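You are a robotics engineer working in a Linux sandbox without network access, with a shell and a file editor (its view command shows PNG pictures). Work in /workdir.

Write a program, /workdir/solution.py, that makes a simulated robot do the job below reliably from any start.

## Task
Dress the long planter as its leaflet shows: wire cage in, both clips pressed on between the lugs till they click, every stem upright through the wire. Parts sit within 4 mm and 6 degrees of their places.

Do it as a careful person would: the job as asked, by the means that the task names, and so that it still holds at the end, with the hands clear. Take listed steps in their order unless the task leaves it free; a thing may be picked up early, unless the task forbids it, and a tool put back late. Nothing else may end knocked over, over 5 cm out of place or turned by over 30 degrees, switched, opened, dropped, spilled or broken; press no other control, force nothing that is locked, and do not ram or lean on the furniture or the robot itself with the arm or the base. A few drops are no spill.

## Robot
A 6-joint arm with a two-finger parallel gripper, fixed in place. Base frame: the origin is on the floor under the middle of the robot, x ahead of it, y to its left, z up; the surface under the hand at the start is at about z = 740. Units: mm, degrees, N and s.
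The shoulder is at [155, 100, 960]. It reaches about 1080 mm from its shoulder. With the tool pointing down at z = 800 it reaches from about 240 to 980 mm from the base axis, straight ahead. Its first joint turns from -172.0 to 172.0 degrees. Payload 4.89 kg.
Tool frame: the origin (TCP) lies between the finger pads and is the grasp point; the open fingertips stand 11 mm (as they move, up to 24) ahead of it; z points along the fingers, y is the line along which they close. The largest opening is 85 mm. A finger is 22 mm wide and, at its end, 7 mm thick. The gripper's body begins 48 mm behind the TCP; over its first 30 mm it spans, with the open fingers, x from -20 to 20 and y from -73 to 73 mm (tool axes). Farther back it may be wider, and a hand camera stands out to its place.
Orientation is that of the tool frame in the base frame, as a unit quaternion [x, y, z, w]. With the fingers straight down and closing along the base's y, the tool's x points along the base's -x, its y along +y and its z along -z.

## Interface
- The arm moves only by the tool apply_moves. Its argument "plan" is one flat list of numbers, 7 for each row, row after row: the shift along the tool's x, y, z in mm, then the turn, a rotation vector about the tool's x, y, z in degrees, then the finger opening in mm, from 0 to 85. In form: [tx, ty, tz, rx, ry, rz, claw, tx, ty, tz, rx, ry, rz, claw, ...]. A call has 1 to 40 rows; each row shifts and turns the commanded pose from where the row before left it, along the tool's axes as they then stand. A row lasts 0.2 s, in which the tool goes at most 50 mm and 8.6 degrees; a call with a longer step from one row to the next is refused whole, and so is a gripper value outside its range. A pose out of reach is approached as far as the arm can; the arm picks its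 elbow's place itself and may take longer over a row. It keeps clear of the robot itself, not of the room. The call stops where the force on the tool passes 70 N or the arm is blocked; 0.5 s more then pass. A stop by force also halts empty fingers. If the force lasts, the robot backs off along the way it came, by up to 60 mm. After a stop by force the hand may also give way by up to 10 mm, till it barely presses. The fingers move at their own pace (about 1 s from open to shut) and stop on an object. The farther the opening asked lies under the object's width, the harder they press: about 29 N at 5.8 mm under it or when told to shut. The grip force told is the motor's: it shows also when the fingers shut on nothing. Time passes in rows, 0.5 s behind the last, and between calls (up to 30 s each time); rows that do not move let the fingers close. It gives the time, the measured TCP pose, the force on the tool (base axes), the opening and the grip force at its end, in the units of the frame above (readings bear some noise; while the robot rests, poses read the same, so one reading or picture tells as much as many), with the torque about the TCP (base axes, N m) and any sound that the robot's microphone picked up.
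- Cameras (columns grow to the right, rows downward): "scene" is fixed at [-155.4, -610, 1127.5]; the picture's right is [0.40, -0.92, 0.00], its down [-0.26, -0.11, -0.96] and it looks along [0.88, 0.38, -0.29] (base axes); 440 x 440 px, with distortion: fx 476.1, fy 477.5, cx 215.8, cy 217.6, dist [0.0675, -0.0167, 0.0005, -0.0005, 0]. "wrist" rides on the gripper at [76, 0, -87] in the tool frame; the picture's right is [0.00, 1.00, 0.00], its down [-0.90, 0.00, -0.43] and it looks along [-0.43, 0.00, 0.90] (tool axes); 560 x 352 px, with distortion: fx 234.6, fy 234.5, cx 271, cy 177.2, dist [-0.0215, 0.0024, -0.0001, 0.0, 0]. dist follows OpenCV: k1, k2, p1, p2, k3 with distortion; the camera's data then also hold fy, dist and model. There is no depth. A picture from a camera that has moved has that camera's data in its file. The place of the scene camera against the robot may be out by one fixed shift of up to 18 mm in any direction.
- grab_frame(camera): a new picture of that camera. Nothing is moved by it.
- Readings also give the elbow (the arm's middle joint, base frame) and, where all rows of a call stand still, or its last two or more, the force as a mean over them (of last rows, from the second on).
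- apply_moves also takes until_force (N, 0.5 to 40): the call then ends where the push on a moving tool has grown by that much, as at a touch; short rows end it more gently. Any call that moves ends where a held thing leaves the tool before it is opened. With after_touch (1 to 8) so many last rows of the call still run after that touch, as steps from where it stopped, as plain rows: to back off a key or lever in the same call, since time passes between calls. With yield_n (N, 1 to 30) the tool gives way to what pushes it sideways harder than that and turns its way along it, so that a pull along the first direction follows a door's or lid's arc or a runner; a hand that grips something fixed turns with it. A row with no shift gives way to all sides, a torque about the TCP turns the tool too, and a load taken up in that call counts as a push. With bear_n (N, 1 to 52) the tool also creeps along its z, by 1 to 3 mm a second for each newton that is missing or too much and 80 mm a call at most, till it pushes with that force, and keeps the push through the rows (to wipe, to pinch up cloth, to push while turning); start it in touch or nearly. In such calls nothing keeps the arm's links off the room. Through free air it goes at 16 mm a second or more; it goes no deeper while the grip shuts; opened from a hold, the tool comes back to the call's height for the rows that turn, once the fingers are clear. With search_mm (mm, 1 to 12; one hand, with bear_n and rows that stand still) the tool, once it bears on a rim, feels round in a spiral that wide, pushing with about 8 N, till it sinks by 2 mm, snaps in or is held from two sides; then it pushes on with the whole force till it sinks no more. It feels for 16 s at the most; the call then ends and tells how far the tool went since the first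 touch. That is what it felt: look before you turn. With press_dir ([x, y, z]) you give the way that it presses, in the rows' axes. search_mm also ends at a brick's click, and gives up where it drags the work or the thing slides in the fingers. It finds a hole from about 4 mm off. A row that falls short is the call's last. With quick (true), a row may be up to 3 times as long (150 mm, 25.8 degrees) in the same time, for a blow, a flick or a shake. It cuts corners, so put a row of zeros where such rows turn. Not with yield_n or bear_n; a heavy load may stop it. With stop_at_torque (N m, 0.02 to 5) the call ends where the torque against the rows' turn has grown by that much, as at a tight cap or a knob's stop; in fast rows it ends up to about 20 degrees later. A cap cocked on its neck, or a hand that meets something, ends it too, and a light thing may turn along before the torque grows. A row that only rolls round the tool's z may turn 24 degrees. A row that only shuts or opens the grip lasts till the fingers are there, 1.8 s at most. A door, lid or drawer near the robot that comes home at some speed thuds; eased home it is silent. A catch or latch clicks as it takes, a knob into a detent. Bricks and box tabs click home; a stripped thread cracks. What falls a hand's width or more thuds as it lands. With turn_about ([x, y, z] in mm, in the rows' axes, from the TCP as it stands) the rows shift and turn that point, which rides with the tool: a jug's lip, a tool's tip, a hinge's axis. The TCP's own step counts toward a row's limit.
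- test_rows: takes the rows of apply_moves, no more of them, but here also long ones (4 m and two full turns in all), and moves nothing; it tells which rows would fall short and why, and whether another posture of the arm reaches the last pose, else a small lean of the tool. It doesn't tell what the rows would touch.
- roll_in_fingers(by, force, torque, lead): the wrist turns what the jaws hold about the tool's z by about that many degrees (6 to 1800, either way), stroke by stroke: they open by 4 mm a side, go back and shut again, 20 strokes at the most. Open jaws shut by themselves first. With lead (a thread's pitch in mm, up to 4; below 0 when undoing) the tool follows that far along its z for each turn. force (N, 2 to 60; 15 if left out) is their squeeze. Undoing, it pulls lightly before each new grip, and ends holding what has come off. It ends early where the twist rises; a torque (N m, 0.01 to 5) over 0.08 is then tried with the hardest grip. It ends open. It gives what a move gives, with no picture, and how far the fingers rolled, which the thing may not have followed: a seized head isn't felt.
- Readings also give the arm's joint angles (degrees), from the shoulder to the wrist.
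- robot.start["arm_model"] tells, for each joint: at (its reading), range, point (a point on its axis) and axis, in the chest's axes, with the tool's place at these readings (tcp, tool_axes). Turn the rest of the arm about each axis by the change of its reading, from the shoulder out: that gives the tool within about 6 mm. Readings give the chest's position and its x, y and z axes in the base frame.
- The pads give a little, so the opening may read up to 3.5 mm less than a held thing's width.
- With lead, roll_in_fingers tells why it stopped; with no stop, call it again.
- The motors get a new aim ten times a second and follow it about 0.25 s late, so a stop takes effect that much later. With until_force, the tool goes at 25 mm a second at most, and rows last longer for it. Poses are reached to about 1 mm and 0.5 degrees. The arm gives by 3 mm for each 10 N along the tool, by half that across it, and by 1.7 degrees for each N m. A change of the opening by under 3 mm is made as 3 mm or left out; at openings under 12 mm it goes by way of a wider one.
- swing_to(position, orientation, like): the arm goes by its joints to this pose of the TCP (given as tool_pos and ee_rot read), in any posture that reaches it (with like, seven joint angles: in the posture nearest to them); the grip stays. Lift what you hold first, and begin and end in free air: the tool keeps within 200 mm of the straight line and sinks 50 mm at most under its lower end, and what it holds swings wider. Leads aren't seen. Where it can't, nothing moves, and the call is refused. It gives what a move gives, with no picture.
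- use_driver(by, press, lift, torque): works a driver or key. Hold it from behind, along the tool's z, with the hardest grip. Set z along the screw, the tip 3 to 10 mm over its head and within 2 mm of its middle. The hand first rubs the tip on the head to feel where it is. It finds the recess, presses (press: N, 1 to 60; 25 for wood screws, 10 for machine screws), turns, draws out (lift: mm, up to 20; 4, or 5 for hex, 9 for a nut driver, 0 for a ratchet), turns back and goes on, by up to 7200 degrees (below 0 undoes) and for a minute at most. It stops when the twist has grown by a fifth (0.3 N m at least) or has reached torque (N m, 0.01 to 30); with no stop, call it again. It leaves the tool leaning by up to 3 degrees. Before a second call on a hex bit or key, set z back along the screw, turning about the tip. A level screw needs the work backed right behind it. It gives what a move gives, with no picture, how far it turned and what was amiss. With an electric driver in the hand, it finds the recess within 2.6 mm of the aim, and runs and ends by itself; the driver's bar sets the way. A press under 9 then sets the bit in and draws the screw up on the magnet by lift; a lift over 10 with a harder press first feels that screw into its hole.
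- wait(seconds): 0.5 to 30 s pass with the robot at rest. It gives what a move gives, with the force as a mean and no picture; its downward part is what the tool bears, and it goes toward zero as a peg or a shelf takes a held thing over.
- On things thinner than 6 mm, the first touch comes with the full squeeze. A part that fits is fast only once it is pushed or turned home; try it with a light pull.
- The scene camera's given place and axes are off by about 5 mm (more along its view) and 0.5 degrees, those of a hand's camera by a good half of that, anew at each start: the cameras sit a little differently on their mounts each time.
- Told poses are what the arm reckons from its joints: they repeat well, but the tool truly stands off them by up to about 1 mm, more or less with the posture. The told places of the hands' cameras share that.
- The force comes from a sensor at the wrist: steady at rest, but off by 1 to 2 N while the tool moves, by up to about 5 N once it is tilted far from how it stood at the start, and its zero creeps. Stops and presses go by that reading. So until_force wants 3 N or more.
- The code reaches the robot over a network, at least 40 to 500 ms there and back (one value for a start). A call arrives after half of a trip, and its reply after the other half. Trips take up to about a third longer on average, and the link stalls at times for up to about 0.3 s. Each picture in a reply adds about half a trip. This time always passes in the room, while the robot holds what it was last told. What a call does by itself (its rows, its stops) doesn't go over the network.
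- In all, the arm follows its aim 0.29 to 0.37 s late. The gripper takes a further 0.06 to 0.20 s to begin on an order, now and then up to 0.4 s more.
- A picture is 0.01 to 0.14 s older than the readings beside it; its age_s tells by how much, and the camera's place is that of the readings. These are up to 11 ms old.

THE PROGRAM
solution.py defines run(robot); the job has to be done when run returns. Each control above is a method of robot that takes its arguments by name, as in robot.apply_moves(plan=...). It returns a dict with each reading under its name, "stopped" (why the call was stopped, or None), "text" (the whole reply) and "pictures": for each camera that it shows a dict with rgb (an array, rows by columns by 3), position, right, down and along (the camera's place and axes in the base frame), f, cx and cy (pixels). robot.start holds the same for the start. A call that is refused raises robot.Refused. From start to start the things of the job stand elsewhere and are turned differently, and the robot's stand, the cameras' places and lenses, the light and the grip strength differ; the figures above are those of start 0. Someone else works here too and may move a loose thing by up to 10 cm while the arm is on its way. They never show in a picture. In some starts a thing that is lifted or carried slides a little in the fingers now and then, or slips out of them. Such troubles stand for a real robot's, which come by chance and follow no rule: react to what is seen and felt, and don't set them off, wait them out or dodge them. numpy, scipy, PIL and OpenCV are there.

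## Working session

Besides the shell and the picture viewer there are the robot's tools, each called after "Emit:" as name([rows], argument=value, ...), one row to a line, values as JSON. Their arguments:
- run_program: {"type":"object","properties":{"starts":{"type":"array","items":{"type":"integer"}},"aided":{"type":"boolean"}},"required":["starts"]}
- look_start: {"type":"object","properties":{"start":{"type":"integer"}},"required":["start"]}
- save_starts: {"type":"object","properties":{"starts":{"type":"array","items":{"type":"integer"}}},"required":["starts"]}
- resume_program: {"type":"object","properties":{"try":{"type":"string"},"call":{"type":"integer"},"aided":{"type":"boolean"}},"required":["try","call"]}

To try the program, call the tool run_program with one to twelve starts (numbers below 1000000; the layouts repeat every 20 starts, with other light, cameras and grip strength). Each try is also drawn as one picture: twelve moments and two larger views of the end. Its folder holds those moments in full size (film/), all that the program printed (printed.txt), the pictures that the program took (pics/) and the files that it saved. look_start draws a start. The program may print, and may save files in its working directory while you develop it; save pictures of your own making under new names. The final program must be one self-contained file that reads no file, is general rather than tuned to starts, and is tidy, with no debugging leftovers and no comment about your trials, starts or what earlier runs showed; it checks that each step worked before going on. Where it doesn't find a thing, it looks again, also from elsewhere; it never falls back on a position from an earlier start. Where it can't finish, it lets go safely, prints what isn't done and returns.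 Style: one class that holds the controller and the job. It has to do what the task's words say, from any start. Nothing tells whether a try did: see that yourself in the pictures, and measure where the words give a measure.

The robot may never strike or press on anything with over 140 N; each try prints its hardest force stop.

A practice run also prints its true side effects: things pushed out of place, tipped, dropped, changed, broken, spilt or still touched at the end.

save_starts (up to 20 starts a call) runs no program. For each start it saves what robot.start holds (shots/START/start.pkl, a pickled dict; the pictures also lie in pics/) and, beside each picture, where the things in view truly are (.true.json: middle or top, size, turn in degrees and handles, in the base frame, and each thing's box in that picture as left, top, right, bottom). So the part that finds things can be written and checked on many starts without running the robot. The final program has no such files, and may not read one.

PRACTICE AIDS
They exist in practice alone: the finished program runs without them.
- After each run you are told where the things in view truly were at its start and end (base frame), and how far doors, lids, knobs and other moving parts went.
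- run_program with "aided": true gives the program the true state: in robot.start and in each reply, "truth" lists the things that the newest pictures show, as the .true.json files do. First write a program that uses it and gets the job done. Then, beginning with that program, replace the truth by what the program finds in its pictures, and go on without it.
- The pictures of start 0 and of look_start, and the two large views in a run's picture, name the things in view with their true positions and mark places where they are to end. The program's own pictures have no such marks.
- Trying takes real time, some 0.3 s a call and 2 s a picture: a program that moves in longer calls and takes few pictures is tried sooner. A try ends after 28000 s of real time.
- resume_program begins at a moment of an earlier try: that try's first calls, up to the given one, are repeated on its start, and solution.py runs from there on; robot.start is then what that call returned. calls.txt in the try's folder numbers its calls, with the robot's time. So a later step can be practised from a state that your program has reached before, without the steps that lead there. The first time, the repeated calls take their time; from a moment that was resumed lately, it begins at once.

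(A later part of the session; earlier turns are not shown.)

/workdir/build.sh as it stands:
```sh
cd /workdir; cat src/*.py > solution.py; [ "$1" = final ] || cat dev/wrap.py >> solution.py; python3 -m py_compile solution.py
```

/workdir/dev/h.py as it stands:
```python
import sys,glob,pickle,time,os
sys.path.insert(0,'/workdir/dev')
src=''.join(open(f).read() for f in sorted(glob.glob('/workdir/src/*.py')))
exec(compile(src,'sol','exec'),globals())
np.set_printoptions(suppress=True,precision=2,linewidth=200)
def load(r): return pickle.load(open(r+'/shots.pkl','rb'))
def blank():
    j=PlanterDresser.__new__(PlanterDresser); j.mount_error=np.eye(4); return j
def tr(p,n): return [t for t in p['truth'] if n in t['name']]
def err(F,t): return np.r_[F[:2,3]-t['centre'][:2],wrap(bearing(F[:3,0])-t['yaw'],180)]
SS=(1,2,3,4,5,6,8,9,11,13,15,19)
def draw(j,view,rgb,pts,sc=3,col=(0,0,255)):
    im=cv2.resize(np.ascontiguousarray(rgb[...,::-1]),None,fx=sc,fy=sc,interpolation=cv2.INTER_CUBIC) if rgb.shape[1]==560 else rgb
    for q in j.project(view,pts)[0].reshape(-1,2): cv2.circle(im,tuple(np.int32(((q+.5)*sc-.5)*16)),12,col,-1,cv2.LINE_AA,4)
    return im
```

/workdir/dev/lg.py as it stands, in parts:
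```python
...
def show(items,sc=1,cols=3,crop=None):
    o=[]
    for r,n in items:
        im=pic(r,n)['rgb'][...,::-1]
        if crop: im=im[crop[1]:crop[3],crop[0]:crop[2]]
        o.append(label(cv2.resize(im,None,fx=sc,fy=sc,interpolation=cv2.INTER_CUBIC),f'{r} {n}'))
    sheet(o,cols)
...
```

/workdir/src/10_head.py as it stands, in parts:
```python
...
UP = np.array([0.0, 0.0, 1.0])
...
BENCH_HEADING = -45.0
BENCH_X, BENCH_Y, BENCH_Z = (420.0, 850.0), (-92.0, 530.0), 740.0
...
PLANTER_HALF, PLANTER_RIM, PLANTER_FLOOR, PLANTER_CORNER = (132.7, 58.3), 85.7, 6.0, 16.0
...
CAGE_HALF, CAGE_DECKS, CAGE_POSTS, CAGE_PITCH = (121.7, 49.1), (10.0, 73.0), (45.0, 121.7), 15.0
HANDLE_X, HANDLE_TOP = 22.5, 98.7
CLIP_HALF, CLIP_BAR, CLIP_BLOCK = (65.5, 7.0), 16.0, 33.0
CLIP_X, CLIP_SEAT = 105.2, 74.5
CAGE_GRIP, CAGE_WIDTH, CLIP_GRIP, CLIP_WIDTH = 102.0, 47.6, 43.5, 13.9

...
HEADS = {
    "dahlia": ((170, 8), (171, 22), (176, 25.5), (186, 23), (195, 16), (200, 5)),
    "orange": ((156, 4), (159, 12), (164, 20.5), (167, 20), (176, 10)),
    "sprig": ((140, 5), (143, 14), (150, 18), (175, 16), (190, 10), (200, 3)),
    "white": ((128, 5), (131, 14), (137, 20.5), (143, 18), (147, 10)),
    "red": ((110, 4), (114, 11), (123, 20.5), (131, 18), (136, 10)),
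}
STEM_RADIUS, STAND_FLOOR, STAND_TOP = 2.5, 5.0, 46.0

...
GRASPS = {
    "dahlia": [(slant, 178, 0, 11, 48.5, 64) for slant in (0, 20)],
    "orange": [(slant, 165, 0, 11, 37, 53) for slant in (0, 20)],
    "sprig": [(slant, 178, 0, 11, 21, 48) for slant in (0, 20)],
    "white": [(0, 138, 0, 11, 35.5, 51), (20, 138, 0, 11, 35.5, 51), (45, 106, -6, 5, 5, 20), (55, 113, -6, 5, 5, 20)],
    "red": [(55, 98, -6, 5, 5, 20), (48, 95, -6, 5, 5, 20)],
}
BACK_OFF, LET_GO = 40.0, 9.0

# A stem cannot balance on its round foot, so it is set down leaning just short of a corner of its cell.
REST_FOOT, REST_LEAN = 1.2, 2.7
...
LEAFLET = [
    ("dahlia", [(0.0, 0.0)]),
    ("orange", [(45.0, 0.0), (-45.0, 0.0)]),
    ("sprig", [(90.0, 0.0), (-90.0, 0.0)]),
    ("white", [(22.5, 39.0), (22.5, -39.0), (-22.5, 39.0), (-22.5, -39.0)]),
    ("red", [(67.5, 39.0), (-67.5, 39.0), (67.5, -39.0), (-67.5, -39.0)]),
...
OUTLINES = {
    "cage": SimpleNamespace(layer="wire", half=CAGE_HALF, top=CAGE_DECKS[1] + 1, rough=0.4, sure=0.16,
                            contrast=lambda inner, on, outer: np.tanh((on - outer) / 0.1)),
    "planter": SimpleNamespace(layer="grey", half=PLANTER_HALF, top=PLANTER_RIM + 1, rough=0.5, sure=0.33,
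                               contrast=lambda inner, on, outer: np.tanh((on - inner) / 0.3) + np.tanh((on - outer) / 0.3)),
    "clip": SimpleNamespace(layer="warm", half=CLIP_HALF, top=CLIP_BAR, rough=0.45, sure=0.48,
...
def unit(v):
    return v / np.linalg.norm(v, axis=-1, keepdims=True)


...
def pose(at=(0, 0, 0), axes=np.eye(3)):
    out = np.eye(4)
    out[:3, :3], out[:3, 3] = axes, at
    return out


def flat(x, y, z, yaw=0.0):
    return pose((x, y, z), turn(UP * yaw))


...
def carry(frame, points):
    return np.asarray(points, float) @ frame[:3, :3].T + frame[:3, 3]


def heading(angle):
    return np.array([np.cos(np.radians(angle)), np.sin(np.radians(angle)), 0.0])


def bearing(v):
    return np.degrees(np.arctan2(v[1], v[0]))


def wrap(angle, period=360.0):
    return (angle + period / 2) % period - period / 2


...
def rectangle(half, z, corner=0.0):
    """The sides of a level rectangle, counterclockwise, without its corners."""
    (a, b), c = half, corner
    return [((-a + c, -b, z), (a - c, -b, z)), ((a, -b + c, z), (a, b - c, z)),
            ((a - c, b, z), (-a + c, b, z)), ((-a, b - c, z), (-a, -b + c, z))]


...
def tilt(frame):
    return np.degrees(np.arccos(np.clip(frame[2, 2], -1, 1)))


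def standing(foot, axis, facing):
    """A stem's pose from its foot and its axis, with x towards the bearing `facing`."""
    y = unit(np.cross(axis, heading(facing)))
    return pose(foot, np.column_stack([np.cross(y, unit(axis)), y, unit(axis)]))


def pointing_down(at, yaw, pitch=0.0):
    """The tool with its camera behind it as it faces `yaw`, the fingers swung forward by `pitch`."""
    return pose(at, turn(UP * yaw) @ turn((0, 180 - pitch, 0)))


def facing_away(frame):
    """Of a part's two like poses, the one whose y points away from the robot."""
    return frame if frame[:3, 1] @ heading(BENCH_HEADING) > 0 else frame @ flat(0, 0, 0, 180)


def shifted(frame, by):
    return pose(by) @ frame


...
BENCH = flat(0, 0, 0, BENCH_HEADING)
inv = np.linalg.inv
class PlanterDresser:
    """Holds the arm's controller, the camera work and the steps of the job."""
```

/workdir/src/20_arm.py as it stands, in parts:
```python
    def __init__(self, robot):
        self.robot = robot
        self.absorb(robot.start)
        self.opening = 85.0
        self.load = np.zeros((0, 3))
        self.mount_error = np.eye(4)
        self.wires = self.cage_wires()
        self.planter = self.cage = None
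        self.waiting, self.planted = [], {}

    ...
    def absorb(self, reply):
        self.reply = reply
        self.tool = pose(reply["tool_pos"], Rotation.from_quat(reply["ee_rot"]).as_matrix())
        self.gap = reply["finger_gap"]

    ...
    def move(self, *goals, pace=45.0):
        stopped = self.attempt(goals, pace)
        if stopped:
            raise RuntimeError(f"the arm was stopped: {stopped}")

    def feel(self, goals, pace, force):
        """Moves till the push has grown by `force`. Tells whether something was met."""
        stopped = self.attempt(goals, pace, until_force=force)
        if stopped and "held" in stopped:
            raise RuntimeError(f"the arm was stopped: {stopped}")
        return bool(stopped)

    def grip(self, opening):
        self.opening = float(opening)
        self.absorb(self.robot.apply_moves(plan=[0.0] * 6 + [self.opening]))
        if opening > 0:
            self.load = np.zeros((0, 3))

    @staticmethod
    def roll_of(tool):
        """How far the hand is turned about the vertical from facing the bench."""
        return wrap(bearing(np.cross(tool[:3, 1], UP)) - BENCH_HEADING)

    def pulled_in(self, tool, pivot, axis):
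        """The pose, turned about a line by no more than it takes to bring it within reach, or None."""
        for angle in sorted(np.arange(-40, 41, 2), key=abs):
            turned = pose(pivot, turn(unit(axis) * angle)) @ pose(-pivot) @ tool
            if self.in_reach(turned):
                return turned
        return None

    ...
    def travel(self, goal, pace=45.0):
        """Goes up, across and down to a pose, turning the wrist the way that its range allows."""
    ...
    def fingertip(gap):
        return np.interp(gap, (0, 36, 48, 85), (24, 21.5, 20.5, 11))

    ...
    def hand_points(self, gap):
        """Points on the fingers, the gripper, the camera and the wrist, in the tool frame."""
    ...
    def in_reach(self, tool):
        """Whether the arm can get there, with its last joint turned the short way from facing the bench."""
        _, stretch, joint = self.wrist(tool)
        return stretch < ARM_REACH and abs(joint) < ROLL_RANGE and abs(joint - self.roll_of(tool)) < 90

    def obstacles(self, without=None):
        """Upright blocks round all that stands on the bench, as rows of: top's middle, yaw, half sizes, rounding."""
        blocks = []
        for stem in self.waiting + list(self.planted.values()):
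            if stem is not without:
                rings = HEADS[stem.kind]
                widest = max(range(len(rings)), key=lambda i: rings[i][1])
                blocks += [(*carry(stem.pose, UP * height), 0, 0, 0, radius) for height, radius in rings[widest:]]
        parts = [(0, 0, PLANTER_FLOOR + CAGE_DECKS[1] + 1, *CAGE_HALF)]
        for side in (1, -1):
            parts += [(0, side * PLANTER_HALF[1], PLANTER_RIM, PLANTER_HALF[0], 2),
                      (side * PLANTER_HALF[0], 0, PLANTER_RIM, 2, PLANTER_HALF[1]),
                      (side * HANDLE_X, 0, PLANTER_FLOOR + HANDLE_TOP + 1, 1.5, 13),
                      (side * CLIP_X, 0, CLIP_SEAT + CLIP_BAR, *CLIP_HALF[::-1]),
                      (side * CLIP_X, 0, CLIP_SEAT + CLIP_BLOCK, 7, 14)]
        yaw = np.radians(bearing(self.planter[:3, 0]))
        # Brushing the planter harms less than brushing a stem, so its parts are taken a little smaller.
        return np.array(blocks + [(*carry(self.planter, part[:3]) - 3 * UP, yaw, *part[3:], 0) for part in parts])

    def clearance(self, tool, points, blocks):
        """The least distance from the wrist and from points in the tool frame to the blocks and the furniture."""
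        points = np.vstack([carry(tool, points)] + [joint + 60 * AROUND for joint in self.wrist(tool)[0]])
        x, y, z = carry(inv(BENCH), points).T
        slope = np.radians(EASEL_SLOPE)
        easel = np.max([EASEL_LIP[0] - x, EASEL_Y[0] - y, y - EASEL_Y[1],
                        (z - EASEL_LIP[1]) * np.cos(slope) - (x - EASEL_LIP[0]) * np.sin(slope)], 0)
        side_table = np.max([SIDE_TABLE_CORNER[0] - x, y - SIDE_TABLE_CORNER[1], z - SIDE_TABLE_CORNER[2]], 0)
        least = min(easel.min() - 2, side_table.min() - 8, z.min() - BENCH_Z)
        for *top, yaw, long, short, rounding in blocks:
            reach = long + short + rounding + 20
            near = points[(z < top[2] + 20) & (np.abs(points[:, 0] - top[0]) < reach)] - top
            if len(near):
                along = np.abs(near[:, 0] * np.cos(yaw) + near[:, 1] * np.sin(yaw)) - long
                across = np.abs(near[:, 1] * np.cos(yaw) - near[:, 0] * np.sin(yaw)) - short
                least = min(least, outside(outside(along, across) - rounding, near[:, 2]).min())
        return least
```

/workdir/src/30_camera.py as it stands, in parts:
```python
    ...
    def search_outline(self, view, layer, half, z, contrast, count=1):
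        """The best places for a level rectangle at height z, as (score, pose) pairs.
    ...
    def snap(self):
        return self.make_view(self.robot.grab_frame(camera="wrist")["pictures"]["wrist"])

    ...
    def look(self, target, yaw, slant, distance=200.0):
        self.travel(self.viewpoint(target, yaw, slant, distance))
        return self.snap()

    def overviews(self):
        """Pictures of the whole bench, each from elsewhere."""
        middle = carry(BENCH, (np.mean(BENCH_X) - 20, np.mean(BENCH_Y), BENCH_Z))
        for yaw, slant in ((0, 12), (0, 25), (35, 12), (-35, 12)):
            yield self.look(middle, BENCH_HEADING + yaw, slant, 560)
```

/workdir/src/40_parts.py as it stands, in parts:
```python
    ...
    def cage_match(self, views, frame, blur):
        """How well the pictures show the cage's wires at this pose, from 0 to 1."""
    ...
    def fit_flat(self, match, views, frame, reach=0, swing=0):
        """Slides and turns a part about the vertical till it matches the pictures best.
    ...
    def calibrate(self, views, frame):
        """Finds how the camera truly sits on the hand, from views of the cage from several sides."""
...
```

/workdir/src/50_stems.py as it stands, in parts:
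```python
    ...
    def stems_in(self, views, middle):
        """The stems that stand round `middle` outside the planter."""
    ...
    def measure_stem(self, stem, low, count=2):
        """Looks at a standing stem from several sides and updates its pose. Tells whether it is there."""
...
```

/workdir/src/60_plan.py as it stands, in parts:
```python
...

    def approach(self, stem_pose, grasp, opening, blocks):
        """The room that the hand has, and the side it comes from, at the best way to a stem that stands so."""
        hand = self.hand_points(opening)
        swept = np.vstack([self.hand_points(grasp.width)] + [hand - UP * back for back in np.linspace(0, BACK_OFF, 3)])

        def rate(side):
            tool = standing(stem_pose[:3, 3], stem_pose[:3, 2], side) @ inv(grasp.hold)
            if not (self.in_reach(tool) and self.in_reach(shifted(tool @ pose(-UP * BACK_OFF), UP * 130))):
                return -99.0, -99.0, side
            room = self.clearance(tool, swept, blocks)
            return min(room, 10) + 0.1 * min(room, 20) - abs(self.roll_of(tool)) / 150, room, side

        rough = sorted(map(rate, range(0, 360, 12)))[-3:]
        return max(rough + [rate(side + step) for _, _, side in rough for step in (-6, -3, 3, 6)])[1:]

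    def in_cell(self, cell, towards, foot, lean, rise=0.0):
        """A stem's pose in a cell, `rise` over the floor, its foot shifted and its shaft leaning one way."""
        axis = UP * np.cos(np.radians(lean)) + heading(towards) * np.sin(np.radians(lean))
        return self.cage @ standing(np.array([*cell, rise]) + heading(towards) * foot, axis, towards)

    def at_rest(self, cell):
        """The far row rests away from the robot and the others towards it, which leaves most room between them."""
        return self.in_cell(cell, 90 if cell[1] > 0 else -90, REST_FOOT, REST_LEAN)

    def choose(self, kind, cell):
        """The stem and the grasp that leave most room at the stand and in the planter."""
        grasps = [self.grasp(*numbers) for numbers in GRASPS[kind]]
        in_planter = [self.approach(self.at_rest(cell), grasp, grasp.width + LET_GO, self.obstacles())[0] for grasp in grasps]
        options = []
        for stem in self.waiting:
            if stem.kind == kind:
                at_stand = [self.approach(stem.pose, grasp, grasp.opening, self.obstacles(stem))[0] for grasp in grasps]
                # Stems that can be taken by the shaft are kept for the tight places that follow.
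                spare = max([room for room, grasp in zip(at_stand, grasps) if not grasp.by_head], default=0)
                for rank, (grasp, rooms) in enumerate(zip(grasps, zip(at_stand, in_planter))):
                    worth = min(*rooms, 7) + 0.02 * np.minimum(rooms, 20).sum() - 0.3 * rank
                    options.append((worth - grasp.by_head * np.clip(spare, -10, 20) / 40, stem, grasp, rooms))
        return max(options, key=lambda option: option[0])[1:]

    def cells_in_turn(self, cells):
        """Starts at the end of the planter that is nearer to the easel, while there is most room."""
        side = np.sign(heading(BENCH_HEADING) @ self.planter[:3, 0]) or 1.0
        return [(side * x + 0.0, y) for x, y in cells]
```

```bash
cd /workdir; python3 - <<'EOF'
p='src/20_arm.py'; s=open(p).read()
old=s[s.index("    def obstacles(self"):s.index("    def clearance(")]
new='''    def obstacles(self, without=None):
        """Upright blocks round all that stands on the bench, as rows of: top's middle, yaw, half sizes, rounding."""
        blocks = list(self.stands)
        for stem in self.waiting + list(self.planted.values()):
            if stem is not without:
                rings = HEADS[stem.kind]
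                widest = max(range(len(rings)), key=lambda i: rings[i][1])
                blocks += [(*carry(stem.pose, UP * height), 0, 0, 0, radius) for height, radius in rings[widest:]]
        parts = [(0, 0, PLANTER_FLOOR + CAGE_DECKS[1] + 1, *CAGE_HALF)]
        for side in (1, -1):
            parts += [(0, side * PLANTER_HALF[1], PLANTER_RIM, PLANTER_HALF[0], 2),
                      (side * PLANTER_HALF[0], 0, PLANTER_RIM, 2, PLANTER_HALF[1]),
                      (side * HANDLE_X, 0, PLANTER_FLOOR + HANDLE_TOP + 1, 1.5, 13),
                      (side * CLIP_X, 0, CLIP_SEAT + CLIP_BAR, *CLIP_HALF[::-1]),
                      (side * CLIP_X, 0, CLIP_SEAT + CLIP_BLOCK, 7, 14)]
        yaw = np.radians(bearing(self.planter[:3, 0]))
        # Brushing the planter harms less than brushing a stem, so its parts are taken a little smaller.
        return np.array(blocks + [(*carry(self.planter, part[:3]) - 3 * UP, yaw, *part[3:], 0) for part in parts])

'''
s=s.replace(old,new)
s=s.replace("self.waiting, self.planted = [], {}","self.waiting, self.planted, self.stands = [], {}, []")
open(p,'w').write(s)
EOF
cat > dev/t14.py <<'EOF'
exec(open('/workdir/dev/h.py').read())
import json
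def things(s):
    T={}
    for f in glob.glob(f'/workdir/shots/{s}/pics/*.true.json'):
        d=json.load(open(f)); d=d if isinstance(d,list) else d.get('things',d)
        for t in d: T[t['name'],tuple(t['centre'])]=t
    return list(T.values())
def world(s,rng):
    T=things(s); j=blank(); j.planted={}
    p=[t for t in T if 'planter' in t['name']][0]; j.planter=flat(*p['centre'][:2],740,p['yaw']); j.cage=j.planter@pose(UP*6)
    j.waiting=[]
    for t in T:
        for k in HEADS:
            if k in t['name']:
                ax=unit(UP+.052*heading(rng.uniform(0,360))); j.waiting.append(SimpleNamespace(kind=k,pose=standing(np.array([*t['centre'][:2],745])-ax*[1,1,0]*HEADS[k][-1][0]/2,ax,0)))
    j.stands=[]
    for sg in (1,-1):
        feet=np.float32([w.pose[:2,3] for w in j.waiting if sg*(carry(inv(BENCH),w.pose[:3,3])[1]-220)>0])
        c,sz,a=cv2.minAreaRect(feet); j.stands.append((*c,786,np.radians(a),sz[0]/2+19,sz[1]/2+19,0))
    return j,T
if __name__=='__main__' and sys.argv[0].endswith('t14.py'):
  rng=np.random.default_rng(0)
  for s in range(20):
    j,T=world(s,rng); B=j.obstacles()
    for t in T:
        if 'clip' in t['name']:
            F=flat(*t['centre'][:2],740,t['yaw']); o=''
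            for face in (0,180):
                for p in (0,-15,-30,-40,-50,-60):
                    tool=F@pointing_down(UP*25,face,p)@pose(-UP*15)
                    o+='%4.0f%s'%(j.clearance(tool,j.hand_points(24),B),' ' if j.in_reach(tool) else 'x')
                o+=' r%4.0f|'%j.roll_of(tool)
            print('%2d'%s,np.round(carry(inv(BENCH),F[:3,3])[:2]),o)
EOF
python3 dev/t14.py
```

```text
 0 [455. 431.]  -10  -19  -19  -21  -20  -22  r   3| -12x   3x  13x  12x  12x  12x r-177|
 1 [481. 433.]   -1  -21  -24  -24  -25  -23  r  13| -22x   0x  13x  12x  12x   9x r-167|
 2 [464. 438.]   18   15    0  -16  -20  -23  r   2|  18x  15x  13x  12x  12x  12x r-178|
 3 [466. 431.]   -9  -18  -19  -22  -22  -22  r  -3| -12    5   13   12   12   12  r 177|
 4 [485. 436.]   -8  -17  -19  -20  -19  -20  r   9|  -6x   5x  13x  12x  12x  10x r-171|
 5 [470. 444.]   18  -16  -24  -23  -24  -24  r   7| -23x   5x  13x  12x  12x  12x r-173|
 6 [484. 443.]  -16  -18  -20  -21  -22  -21  r   3| -11x  -0x  13x  12x  12x  12x r-177|
 7 [453. 453.]   16  -10  -16  -17  -18  -20  r  -7| -12   11   13   12   12   12  r 173|
 8 [476. 443.]  -13  -18  -20  -20  -22  -22  r   3| -10x  -1x  12x  12x  12x  12x r-177|
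 9 [464. 433.]  -12  -18  -17  -20  -21  -22  r   1| -12x   2x  13x  12x  12x  12x r-179|
10 [462. 441.]  -15  -19  -23  -23  -24  -23  r   5| -10x   1x  13x  12x  12x  12x r-175|
11 [481. 434.]   18   15  -11  -17  -17  -18  r -25|   7   15   13   12   12   12  r 155|
12 [458. 426.]   -2  -17  -19  -19  -19  -20  r   4| -12x   5x  13x  12x  12x  12x r-176|
13 [497. 435.]    9   -9  -22  -22  -22  -22  r   5| -16x  12x  13x  12x  12x  12x r-175|
14 [467. 424.]   10  -14  -18  -20  -20  -21  r  12|  -8x  10x  13x  12x  12x   9x r-168|
15 [475. 451.]   10  -19  -19  -19  -19  -21  r  -7| -11   -1   13   12   12   12  r 173|
16 [452. 450.]   18   15   -7  -24  -24  -23  r   1|  16x  15x  13x  12x  12x  12x r-179|
17 [450. 440.]   -9  -18  -19  -18  -21  -20  r   1| -10x   5x  13x  12x  12x  12x r-179|
18 [477. 426.]  -14  -16  -17  -17  -21  -20  r  -1| -12   -0   13   12   12   12  r 179|
19 [524. 445.]   -1  -16  -20  -21  -21  -22  r -16|  -8    5   13   12   12   12  r 164|
```

```bash
cd /workdir; sed -i "s/F=flat(\*t\['centre'\]\[:2\],740,t\['yaw'\]); o=''/F=flat(*t['centre'][:2],740,t['yaw']+90); o=''/" dev/t14.py; python3 dev/t14.py
```

```text
 0 [455. 431.]  -17   -8   -4   -5   -4   -7  r  93| -17  -17   -9   -3   -0    1  r -87|
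 1 [481. 433.]   -3    2    8   12   12   12  r 103|  -3  -11  -17  -20  -19  -19  r -77|
 2 [464. 438.]   18   15   13   12   12   12  r  92|  18   15   13   12   12   12  r -88|
 3 [466. 431.]  -18  -10  -19  -19  -18  -14  r  87| -18  -18  -10   -4    1    1  r -93|
 4 [485. 436.]  -12    6   13   12   12   12  r  99| -12  -18  -16   -8   -3    1  r -81|
 5 [470. 444.]    7    9   13   12   12   12  r  97|   7    0  -18  -18  -18  -15  r -83|
 6 [484. 443.]  -15  -10  -11  -11   -8  -12  r  93| -15  -19  -18  -16  -12   -8  r -87|
 7 [453. 453.]    5   13   13   12   12    1  r  83|   5    5    9   12   12   12  r -97|
 8 [476. 443.]  -19  -11  -13  -13  -10   -9  r  93| -19  -19  -18  -18  -12   -8  r -87|
 9 [464. 433.]  -17   -7  -10  -10   -9  -12  r  91| -17  -17  -11   -5   -0    2  r -89|
10 [462. 441.]  -13  -10  -10   -8   -3   -6  r  95| -13  -19  -20  -14   -9   -6  r -85|
11 [481. 434.]   18   15   13   12   12   -2  r  65|  18   15   13   12   12   12  r-115|
12 [458. 426.]  -12   -1    8    7    3   -2  r  94| -12  -12   -3    5    8    7  r -86|
13 [497. 435.]    7   14   13   12   12   12  r  95|   7   -9   -9   -8   -3    0  r -85|
14 [467. 424.]   -0   13   13   12   12   12  r 102|  -0   -1    2    8   12   12  r -78|
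15 [475. 451.]    1   -2   -2    2   -3   -3  r  83|   1   -3   -3    0    7    9  r -97|
16 [452. 450.]   18   15   13   12   12   12  r  91|  18   15   13   12   12   12  r -89|
17 [450. 440.]  -16    2    2    2    4   -2  r  91| -16  -19  -14   -7   -2    2  r -89|
18 [477. 426.]  -19  -13  -11  -12  -12  -11  r  89| -19  -18  -10   -5    0    5  r -91|
19 [524. 445.]   -9   -7   -9   -9   -6  -10  r  74|  -9  -12  -11   -3    3    7  r-106|
```

```bash
cd /workdir; python3 - <<'EOF'
s=open('dev/t14.py').read()
s=s.replace("for face in (0,180)","for face in (90,270)").replace("(0,-15,-30,-40,-50,-60)","(-20,0,5,10,15,20,30)").replace("pose(-UP*15)","pose(-UP*19)").replace("hand_points(24)","hand_points(44)")
open('dev/t14b.py','w').write(s.replace('t14.py','t14b.py'))
EOF
python3 dev/t14b.py; python3 - <<'EOF'
exec(open('/workdir/dev/lg.py').read())
show([('014_start1',31),('014_start5',33),('014_start4',33),('014_start2',48)],4,4,(215,70,335,230))
EOF
```

```text
 0 [455. 431.]   14x  -8x -13x -13x -19x -20x -20x r-177| -20  -10   -2    6   16   20   18  r   3|
 1 [481. 433.]   13x -22x -20x -23x -21x -23x -23x r-167| -25   -1    6   10   17   20   18  r  13|
 2 [464. 438.]   20x  21x  13x   2x  -6x -12x -14x r-178|  20   23   22   21   20   20   18  r   2|
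 3 [466. 431.]   14   -8  -13  -15  -19  -15  -19  r 177| -18   -9   -0    7   17   20   18  r  -3|
 4 [485. 436.]   14x  -6x  -9x  -9x -12x -17x -20x r-171| -17   -7    0   10   19   20   18  r   9|
 5 [470. 444.]   17x -23x -19x -24x -23x -23x -23x r-173| -23   18   22   21   20   20   18  r   7|
 6 [484. 443.]   10x  -8x -11x -16x -19x -20x -21x r-177| -20  -12   -7   -2    7   17   18  r   3|
 7 [453. 453.]   20   -8  -12  -16  -11  -18  -18  r 173| -14   16   22   21   20   20   18  r  -7|
 8 [476. 443.]    7x  -8x -11x -13x -19x -19x -21x r-177| -19  -12   -8   -4    1   11   15  r   3|
 9 [464. 433.]   13x  -8x -12x -12x -18x -15x -16x r-179| -17  -12   -3    5   15   20   18  r   1|
10 [462. 441.]    9x  -8x  -9x -14x -19x -21x -22x r-175| -21  -12   -7    2   12   20   18  r   5|
11 [481. 434.]   20    7   -1  -10  -16  -17  -17  r 155|   8   23   22   21   20   20   18  r -25|
12 [458. 426.]   16x  -8x -10x -15x -15x -18x -18x r-176| -18   -2    7   17   20   20   18  r   4|
13 [497. 435.]   20x -16x -25x -19x -25x -23x -22x r-175| -19    9   16   21   20   20   18  r   5|
14 [467. 424.]   20x  -8x -13x -11x -14x -14x -19x r-168| -20   10   19   21   20   20   18  r  12|
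15 [475. 451.]   10  -11  -13  -12  -13  -18  -17  r 173| -19   10   18   21   20   20   18  r  -7|
16 [452. 450.]   20x  16x   8x  -2x -11x -16x -17x r-179|  16   23   22   21   20   20   18  r   1|
17 [450. 440.]   14x  -8x -13x -10x -14x -19x -19x r-179| -19   -9    0    8   18   20   18  r   1|
18 [477. 426.]   11   -8  -10  -17  -15  -17  -17  r 179| -14  -12   -7    2   11   20   18  r  -1|
19 [524. 445.]   15   -8   -6  -11  -16  -19  -19  r 164| -19   -1    7   17   20   20   18  r -16|
```

View /workdir/v/a.png

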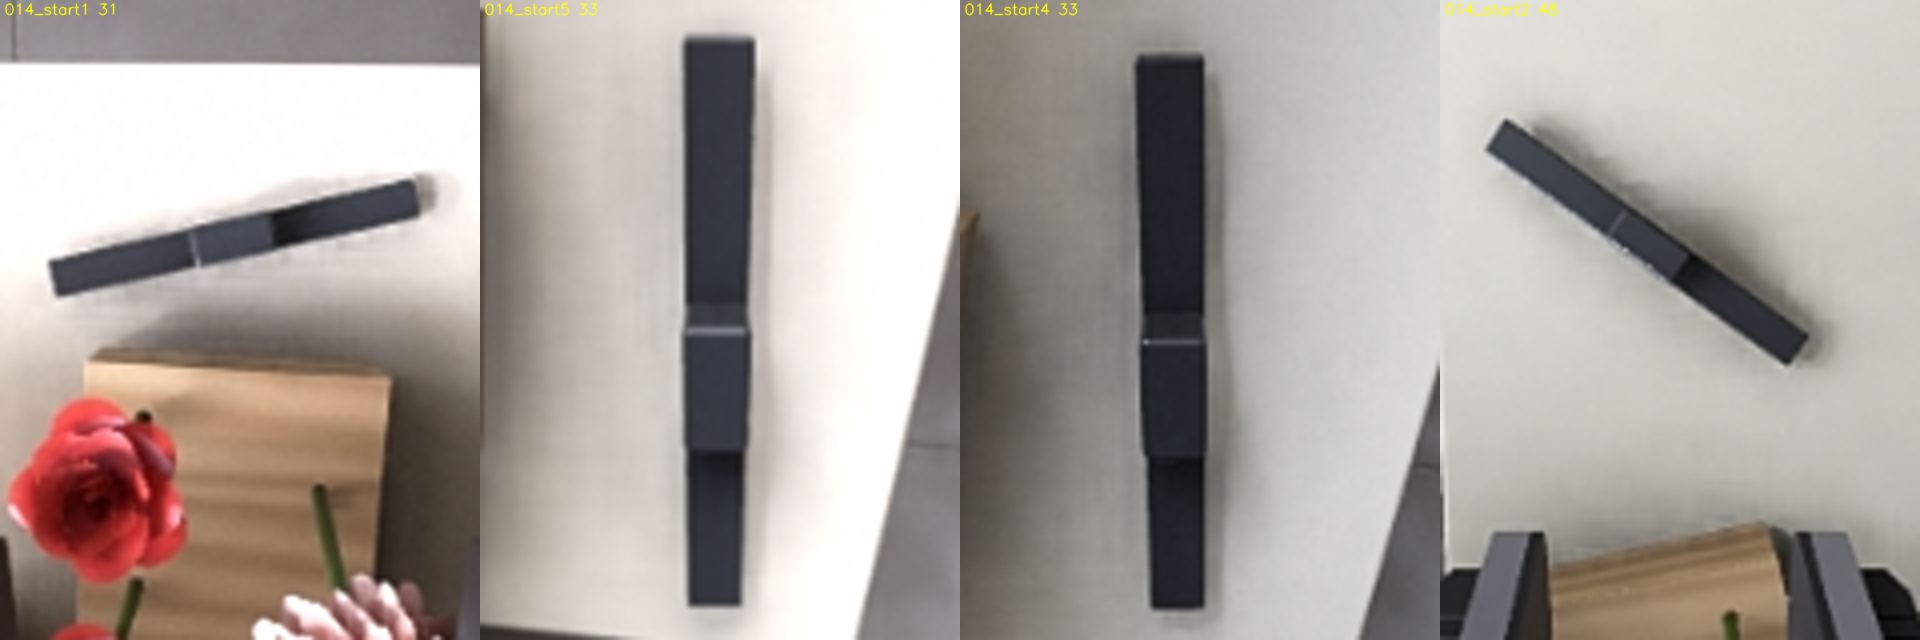

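```bash
cd /workdir; python3 - <<'EOF'
p='src/10_head.py'; s=open(p).read()
s=s.replace("CAGE_GRIP, CAGE_WIDTH, CLIP_GRIP, CLIP_WIDTH = 102.0, 47.6, 43.5, 13.9","CAGE_GRIP, CAGE_WIDTH, CLIP_GRIP, CLIP_WIDTH = 102.0, 47.6, 24.5, 28.0")
s=s.replace("STEM_RADIUS, STAND_FLOOR, STAND_TOP = 2.5, 5.0, 46.0","STEM_RADIUS, STAND_FLOOR, STAND_TOP, STAND_MARGIN = 2.5, 5.0, 46.0, 19.0")
open(p,'w').write(s)

p='src/20_arm.py'; s=open(p).read()
s=s.replace('''        self.planter = self.cage = None
''','''        self.planter = self.cage = self.spare = None
''')
s=s.replace('''    @staticmethod
    def roll_of(tool):''','''    def press(self, force, **options):
        """Bears straight down with this force. Tells whether a snap was heard."""
        self.absorb(self.robot.apply_moves(plan=([0.0] * 6 + [self.opening]) * 6, bear_n=force,
                                           press_dir=(-UP @ self.tool[:3, :3]).tolist(), **options))
        return "snap" in self.reply["text"]

    @staticmethod
    def roll_of(tool):''')
open(p,'w').write(s)

p='src/60_plan.py'; s=open(p).read()
a=s.index("    def approach("); b=s.index("    def in_cell(")
s=s[:a]+'''    def ways(self, stages, grasp, side):
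        """Tool poses from a grip out into the open: with the stem passing through its stages, and without it."""
        carrying = [standing(stage[:3, 3], stage[:3, 2], side) @ inv(grasp.hold) for stage in stages]
        leaving = [shifted(carrying[0] @ pose(-UP * back), UP * rise) for back, rise in RETREAT]
        return ([self.pulled_in(tool, stage[:3, 3], stage[:3, 2]) for tool, stage in zip(carrying, stages)],
                [self.pulled_in(tool, stages[0][:3, 3], stages[0][:3, 2]) for tool in leaving])

    def approach(self, stages, grasp, opening, blocks):
        """The ways to and from a stem that leave the hand most room."""
        shut, parted = self.hand_points(grasp.width), self.hand_points(opening)

        def worth(room, tool):
            return min(room, 10) + 0.1 * min(room, 20) - abs(self.roll_of(tool)) / 150

        def roughly(side):
            tool = standing(stages[0][:3, 3], stages[0][:3, 2], side) @ inv(grasp.hold)
            swept = np.vstack([parted, parted - UP * BACK_OFF])
            return worth(self.clearance(tool, swept, blocks), tool) if self.in_reach(tool) else -99.0

        def fully(side):
            carrying, leaving = self.ways(stages, grasp, side)
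            if any(tool is None for tool in carrying + leaving):
                return SimpleNamespace(worth=-99.0, room=-99.0, side=side)
            room = min([self.clearance(tool, shut, blocks) for tool in carrying]
                       + [self.clearance(tool, parted, blocks) for tool in leaving])
            return SimpleNamespace(worth=worth(room, carrying[0]), room=room, side=side, carrying=carrying, leaving=leaving)

        sides = sorted(range(0, 360, 10), key=roughly)[-3:]
        sides = [max(range(side - 6, side + 7, 2), key=roughly) for side in sides]
        return max(map(fully, set(sides)), key=lambda way: way.worth)

    @staticmethod
    def drawn_out(stem):
        return [stem.pose @ pose(UP * rise) for rise in (0, 45, 90)]

'''+s[b:]
a=s.index("    def choose("); b=s.index("    def cells_in_turn(")
s=s[:a]+'''    def let_in(self, cell):
        """A stem's stages from its rest up. It leans outward on its way, so that its head passes the taller ones."""
        outward = bearing((0, cell[1]) if cell[1] else cell)
        steep = 8.0 if cell[1] < 0 else 2.0
        stages = [self.at_rest(cell)]
        for rise, lean in ((14, 2.0), (26, steep), (50, steep), (73, steep), (90, steep)):
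            foot = -max(CAGE_DECKS[1] - rise, 0) * np.tan(np.radians(lean))
            stages.append(self.in_cell(cell, outward, foot, lean, rise))
        return stages

    def choose(self, kind, cell):
        """The stem and the grasp that leave most room at the stand and in the planter."""
        grasps = [self.grasp(*numbers) for numbers in GRASPS[kind]]
        in_planter = [self.approach(self.let_in(cell), grasp, grasp.width + LET_GO, self.obstacles()).room for grasp in grasps]
        options = []
        for stem in self.waiting:
            if stem.kind == kind:
                at_stand = [self.approach(self.drawn_out(stem), grasp, grasp.opening, self.obstacles(stem)).room for grasp in grasps]
                # Stems that can be taken by the shaft are kept for the tight places that follow.
                spare = max([room for room, grasp in zip(at_stand, grasps) if not grasp.by_head], default=0)
                for rank, (grasp, rooms) in enumerate(zip(grasps, zip(at_stand, in_planter))):
                    worth = min(*rooms, 7) + 0.02 * np.minimum(rooms, 20).sum() - 0.3 * rank
                    options.append((worth - grasp.by_head * np.clip(spare, -10, 20) / 40, stem, grasp, rooms))
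        return max(options, key=lambda option: option[0])[1:]

'''+s[b:]
open(p,'w').write(s)
p='src/10_head.py'; s=open(p).read()
s=s.replace("BACK_OFF, LET_GO = 40.0, 9.0\n","BACK_OFF, LET_GO = 40.0, 9.0\nRETREAT = ((0, 0), (BACK_OFF / 2, 0), (BACK_OFF, 0), (BACK_OFF, 30), (BACK_OFF, 60), (BACK_OFF, 90))\n")
open(p,'w').write(s)
EOF
cat > dev/t11.py <<'EOF'
exec(open('/workdir/dev/t14.py').read())
rng=np.random.default_rng(0)
for s in map(int,sys.argv[1].split(',')):
    j,T=world(s,rng); t0=time.time(); py=bearing(j.planter[:3,0])
    o=''
    for i,(k,cell) in enumerate([(k,c) for k,cs in LEAFLET for c in j.cells_in_turn(cs)]):
        st,g,rooms=j.choose(k,cell)
        a=j.approach(j.drawn_out(st),g,g.opening,j.obstacles(st)).side
        j.waiting=[w for w in j.waiting if w is not st]
        b=j.approach(j.let_in(cell),g,g.width+LET_GO,j.obstacles()).side; st.pose=j.in_cell(cell,90 if cell[1]>0 else -90,1.2,3.1); j.planted[i]=st
        if min(rooms)<6.5: o+=' %d%s%s%.0f:%.0f/%.0f(%d,%d)'%(i,k[0],'H' if g.by_head else 'S',180-tilt(g.hold),*rooms,wrap(a+45),wrap(b-py))
    print(s,'%.0fs'%(time.time()-t0),'u%d y%d'%(carry(inv(BENCH),j.planter[:3,3])[0],wrap(py+135)),o,flush=True)
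EOF
(python3 dev/t11.py 0,4,9,14,12 & python3 dev/t11.py 10,17,2,3,6; wait)
```

```text
10 16s u682 y-2  6wS45:18/5(89,-131) 8wS55:21/5(63,-47) 9rS55:32/4(179,175) 10rS55:62/4(179,11) 11rS55:32/6(179,-97) 12rS55:50/6(179,-89)
0 16s u693 y-14  6wS45:27/4(71,-115) 8wS45:18/5(73,-49) 9rS48:32/-1(179,177) 10rS55:85/4(179,13)
17 16s u688 y1  6wS45:20/5(51,-50) 8wS55:20/5(83,-130) 9rS55:31/4(179,6) 10rS55:61/4(179,174) 11rS55:32/6(179,-90) 12rS55:60/6(179,-90)
4 16s u685 y-15  6wS55:20/4(77,-114) 8wS45:22/5(117,-50) 9rS48:21/2(27,174) 10rS55:32/4(179,6)
9 15s u702 y-11  6wS45:21/5(67,-130) 8wS45:21/5(89,-50) 9rS48:24/-0(-11,176) 10rS55:86/4(179,6) 11rS55:27/6(179,-90) 12rS55:54/6(179,-90)
2 15s u680 y0  6wS45:15/5(-75,-49) 8wS45:15/5(169,-131) 9rS55:26/4(179,9) 10rS55:29/4(179,171) 11rS55:25/6(179,-91) 12rS55:59/6(179,-91)
3 15s u692 y12  6wS45:19/5(79,-49) 8wS45:15/5(-149,-131) 9rS55:30/4(179,7) 10rS55:76/4(179,169) 11rS55:34/6(179,-83) 12rS55:53/6(179,-91)
14 17s u684 y-7  6wS45:20/5(-153,-130) 8wS45:17/5(69,-50) 9rS55:30/3(179,176) 10rS55:45/4(179,6) 11rS55:35/6(179,-92) 12rS55:50/6(179,-84)
6 15s u683 y7  6wS45:21/5(77,-50) 8wS45:20/5(87,-130) 9rS55:29/4(179,6) 10rS55:55/4(179,174) 11rS55:32/6(179,-88) 12rS55:41/6(179,-96)
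12 14s u680 y-8  6wS55:29/5(71,-127) 8wS45:20/5(151,-49) 9rS55:29/4(179,175) 10rS55:74/4(179,7) 11rS55:33/6(179,-91) 12rS55:51/6(179,-89)
```

```bash
cd /workdir; cat > src/70_fit.py <<'EOF'
    # ------------------------------------------------------------------ the cage and the clips

    def sightings(self, name):
        """Likely places of a part on the bench, from one overview after another."""
        part = OUTLINES[name]
        for overview in self.overviews():
            for score, frame in self.search_outline(overview, part.layer, part.half, BENCH_Z + part.top, part.contrast, 4):
                if score > part.rough:
                    yield facing_away(frame)

    def find(self, name, match, *expected):
        """Looks for a part where it is expected, then all over the bench, and makes sure of it from close by."""
        for frame in itertools.chain(expected, self.sightings(name)):
            view = self.look(carry(frame, UP * OUTLINES[name].top), BENCH_HEADING, 0)
            frame, score = self.fit_flat(match, [view], frame, 8, 3)
            if score > OUTLINES[name].sure:
                return frame
        raise RuntimeError(f"the {name} is not to be found")

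    def learn_camera(self):
        """Calibrates the camera on the cage. The cage's place serves later as a free spot on the bench."""
        for cage in self.sightings("cage"):
            views = [self.look(carry(cage, UP * CAGE_DECKS[1]), BENCH_HEADING + roll, slant, 250)
                     for roll, slant in ((0, 0), (0, -20), (-90, 10), (0, 40), (90, 10))]
            cage = self.calibrate(views, cage)
            if min(self.cage_match([view], cage, 0.7) for view in views) > OUTLINES["cage"].sure:
                self.cage = self.spare = cage
                return
            self.mount_error = np.eye(4)
        raise RuntimeError("the cage is not to be found")

    def pick_up(self, name, match, frame, tool, width):
        """Takes a part with the tool at this pose, after a last look at it. Gives its pose in the hand."""
        self.opening = width + 18
        self.travel(shifted(tool, UP * 80))
        score = match([self.snap()], frame, 1.2)
        print("hover", name, round(score, 2))
        if self.feel([tool], 20, 6):
            raise RuntimeError(f"something is in the way of the {name}")
        hold = inv(self.tool) @ frame
        self.grip(0)
        print("gap", self.gap)
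        if abs(self.gap - width) > 4:
            raise RuntimeError(f"the fingers missed the {name}")
        self.load = carry(hold, [corner for corner, _ in rectangle(OUTLINES[name].half, 0)])
        return hold

    def let_go(self):
        self.grip(self.gap + 15)
        self.move(shifted(self.tool, UP * 80))

    def set_cage(self):
        self.planter = self.find("planter", self.planter_match)
        cage = self.find("cage", self.cage_match, self.cage)
        hold = self.pick_up("cage", self.cage_match, cage, cage @ pointing_down(UP * CAGE_GRIP, 90), CAGE_WIDTH)
        self.travel(self.planter @ pose(UP * (PLANTER_RIM + 12)) @ inv(hold))
        self.snap()
        self.feel([self.planter @ pose(UP * (PLANTER_FLOOR + 5)) @ inv(hold)], 4, 4)
        self.feel([self.planter @ pose(UP * (PLANTER_FLOOR - 3)) @ inv(hold)], 1, 4)
        print("cage z", (inv(self.planter) @ self.tool @ hold)[2, 3].round(1))
        self.let_go()
        view = self.snap()
        self.cage, score = self.fit_flat(self.cage_match, [view], self.planter @ pose(UP * PLANTER_FLOOR), 4, 1.5)
        self.planter, other = self.fit_flat(self.planter_match, [view], self.planter)
        print("cage", np.round((inv(self.planter) @ self.cage)[:3, 3], 1), round(score, 2), round(other, 2))

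    def set_clip(self, side):
        clip = self.find("clip", self.clip_match)
        tool = clip @ pointing_down(UP * CLIP_GRIP, 90, 20) @ pose(-UP * (self.fingertip(CLIP_WIDTH) - 3))
        hold = self.pick_up("clip", self.clip_match, clip, tool, CLIP_WIDTH)
        place = flat(side * CLIP_X, 0, CLIP_SEAT, -90 * side)
        self.travel(shifted(self.planter @ place, UP * 30) @ inv(hold))
        self.planter, score = self.fit_flat(self.planter_match, [self.snap()], self.planter)
        seat = self.planter @ place
        self.move(shifted(seat, UP * 16) @ inv(hold))
        self.feel([shifted(seat, -UP * 3) @ inv(hold)], 1, 4)
        before = inv(seat) @ self.tool @ hold
        print("clip", round(score, 2), before[:3, 3], self.press(30), (inv(seat) @ self.tool @ hold)[:3, 3])
        self.move(shifted(self.tool, UP * 7), pace=3)
        self.let_go()
        self.snap()

EOF
cat > src/80_plant.py <<'EOF'
    # ------------------------------------------------------------------ planting

    def survey_stems(self):
        """Finds the stems that wait at either end of the planter, and the stands under them."""
        self.waiting, self.stands = [], []
        for end in (1, -1):
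            middle = carry(BENCH, (np.mean(BENCH_X) + 15, np.mean(BENCH_Y) + 220 * end, 860))
            views = [self.look(middle, BENCH_HEADING + end * roll, slant, 290) for roll, slant in ((10, 40), (50, 45), (90, 50))]
            found = []
            for stem in sorted(self.stems_in(views, middle), key=lambda stem: -stem.score):
                if all(np.linalg.norm(carry(stem.pose, UP * 80) - carry(other.pose, UP * 80)) > 25 for other in found):
                    found.append(stem)
            self.waiting += found
            centre, size, yaw = cv2.minAreaRect(np.float32([stem.pose[:2, 3] for stem in found]))
            self.stands.append((*centre, BENCH_Z + STAND_TOP, np.radians(yaw), *(np.array(size) / 2 + STAND_MARGIN), 0))
        print("stems", [stem.kind[0] for stem in self.waiting])

    def take_stem(self, stem, grasp, stages):
        """Takes a standing stem and draws it out."""
        way = self.approach(stages, grasp, grasp.opening, self.obstacles(stem))
        self.opening = grasp.opening
        self.travel(way.leaving[-1])
        if self.feel(way.leaving[-2:1:-1], 20, 6):
            raise RuntimeError("something is in the way of the stem")
        self.snap()
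        if self.feel(way.leaving[1::-1], 4, 6):
            raise RuntimeError("something is in the way of the stem")
        hold = inv(self.tool) @ standing(stem.pose[:3, 3], stem.pose[:3, 2], way.side)
        self.grip(0)
        print(stem.kind, round(180 - tilt(hold)), "room %.0f gap %.1f" % (way.room, self.gap), end=" ")
        self.held = grasp.hold = hold
        self.load = carry(hold, [(0, 0, 0)])
        self.move(*way.carrying[1:], pace=15)

    def set_stem(self, stem, grasp, cell):
        way = self.approach(self.let_in(cell), grasp, grasp.width + LET_GO, self.obstacles(stem))
        self.travel(way.carrying[-1])
        self.snap()
        met = self.feel(way.carrying[-2:0:-1] + [shifted(way.carrying[0], UP * 4)], 3, 4)
        touch = self.feel([shifted(way.carrying[0], -UP * 4)], 0.5, 3)
        print("room %.0f" % way.room, met, touch, (inv(self.at_rest(cell)) @ self.tool @ grasp.hold)[:3, 3], end=" ")
        self.move(shifted(way.carrying[0], UP * ((self.tool - way.carrying[0])[2, 3] + 0.5)), pace=2)
        self.grip(grasp.width + LET_GO)
        self.move(*way.leaving[1:], pace=15)

    def plant(self, kind, cell):
        stem, grasp, _ = self.choose(kind, cell)
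        there, _ = self.measure_stem(stem, STAND_TOP)
        self.take_stem(stem, grasp, self.drawn_out(stem))
        self.waiting = [other for other in self.waiting if other is not stem]
        tool = pointing_down((0, 0, 0), BENCH_HEADING + 90 * (np.sign(self.roll_of(self.tool)) or 1))
        self.travel(shifted(tool, carry(self.spare, UP * 50) - carry(tool, grasp.hold[:3, 3])))
        self.snap()
        self.set_stem(stem, grasp, cell)
        stem.pose = self.at_rest(cell)
        self.planted[cell] = stem
        there, views = self.measure_stem(stem, 15)
        self.cage, score = self.fit_flat(self.cage_match, views, self.cage)
        print(there, "%.2f" % score, (inv(self.cage) @ stem.pose)[:2, 3] - cell, "%.1f" % tilt(stem.pose))

EOF
cat > src/90_run.py <<'EOF'
    def run(self):
        self.learn_camera()
        self.set_cage()
        self.survey_stems()
        for side in (1, -1):
            self.set_clip(side)
        for kind, cells in LEAFLET:
            for cell in self.cells_in_turn(cells):
                self.plant(kind, cell)
        self.snap()


def run(robot):
    PlanterDresser(robot).run()
EOF
sh build.sh
```

```text
(no output)
```

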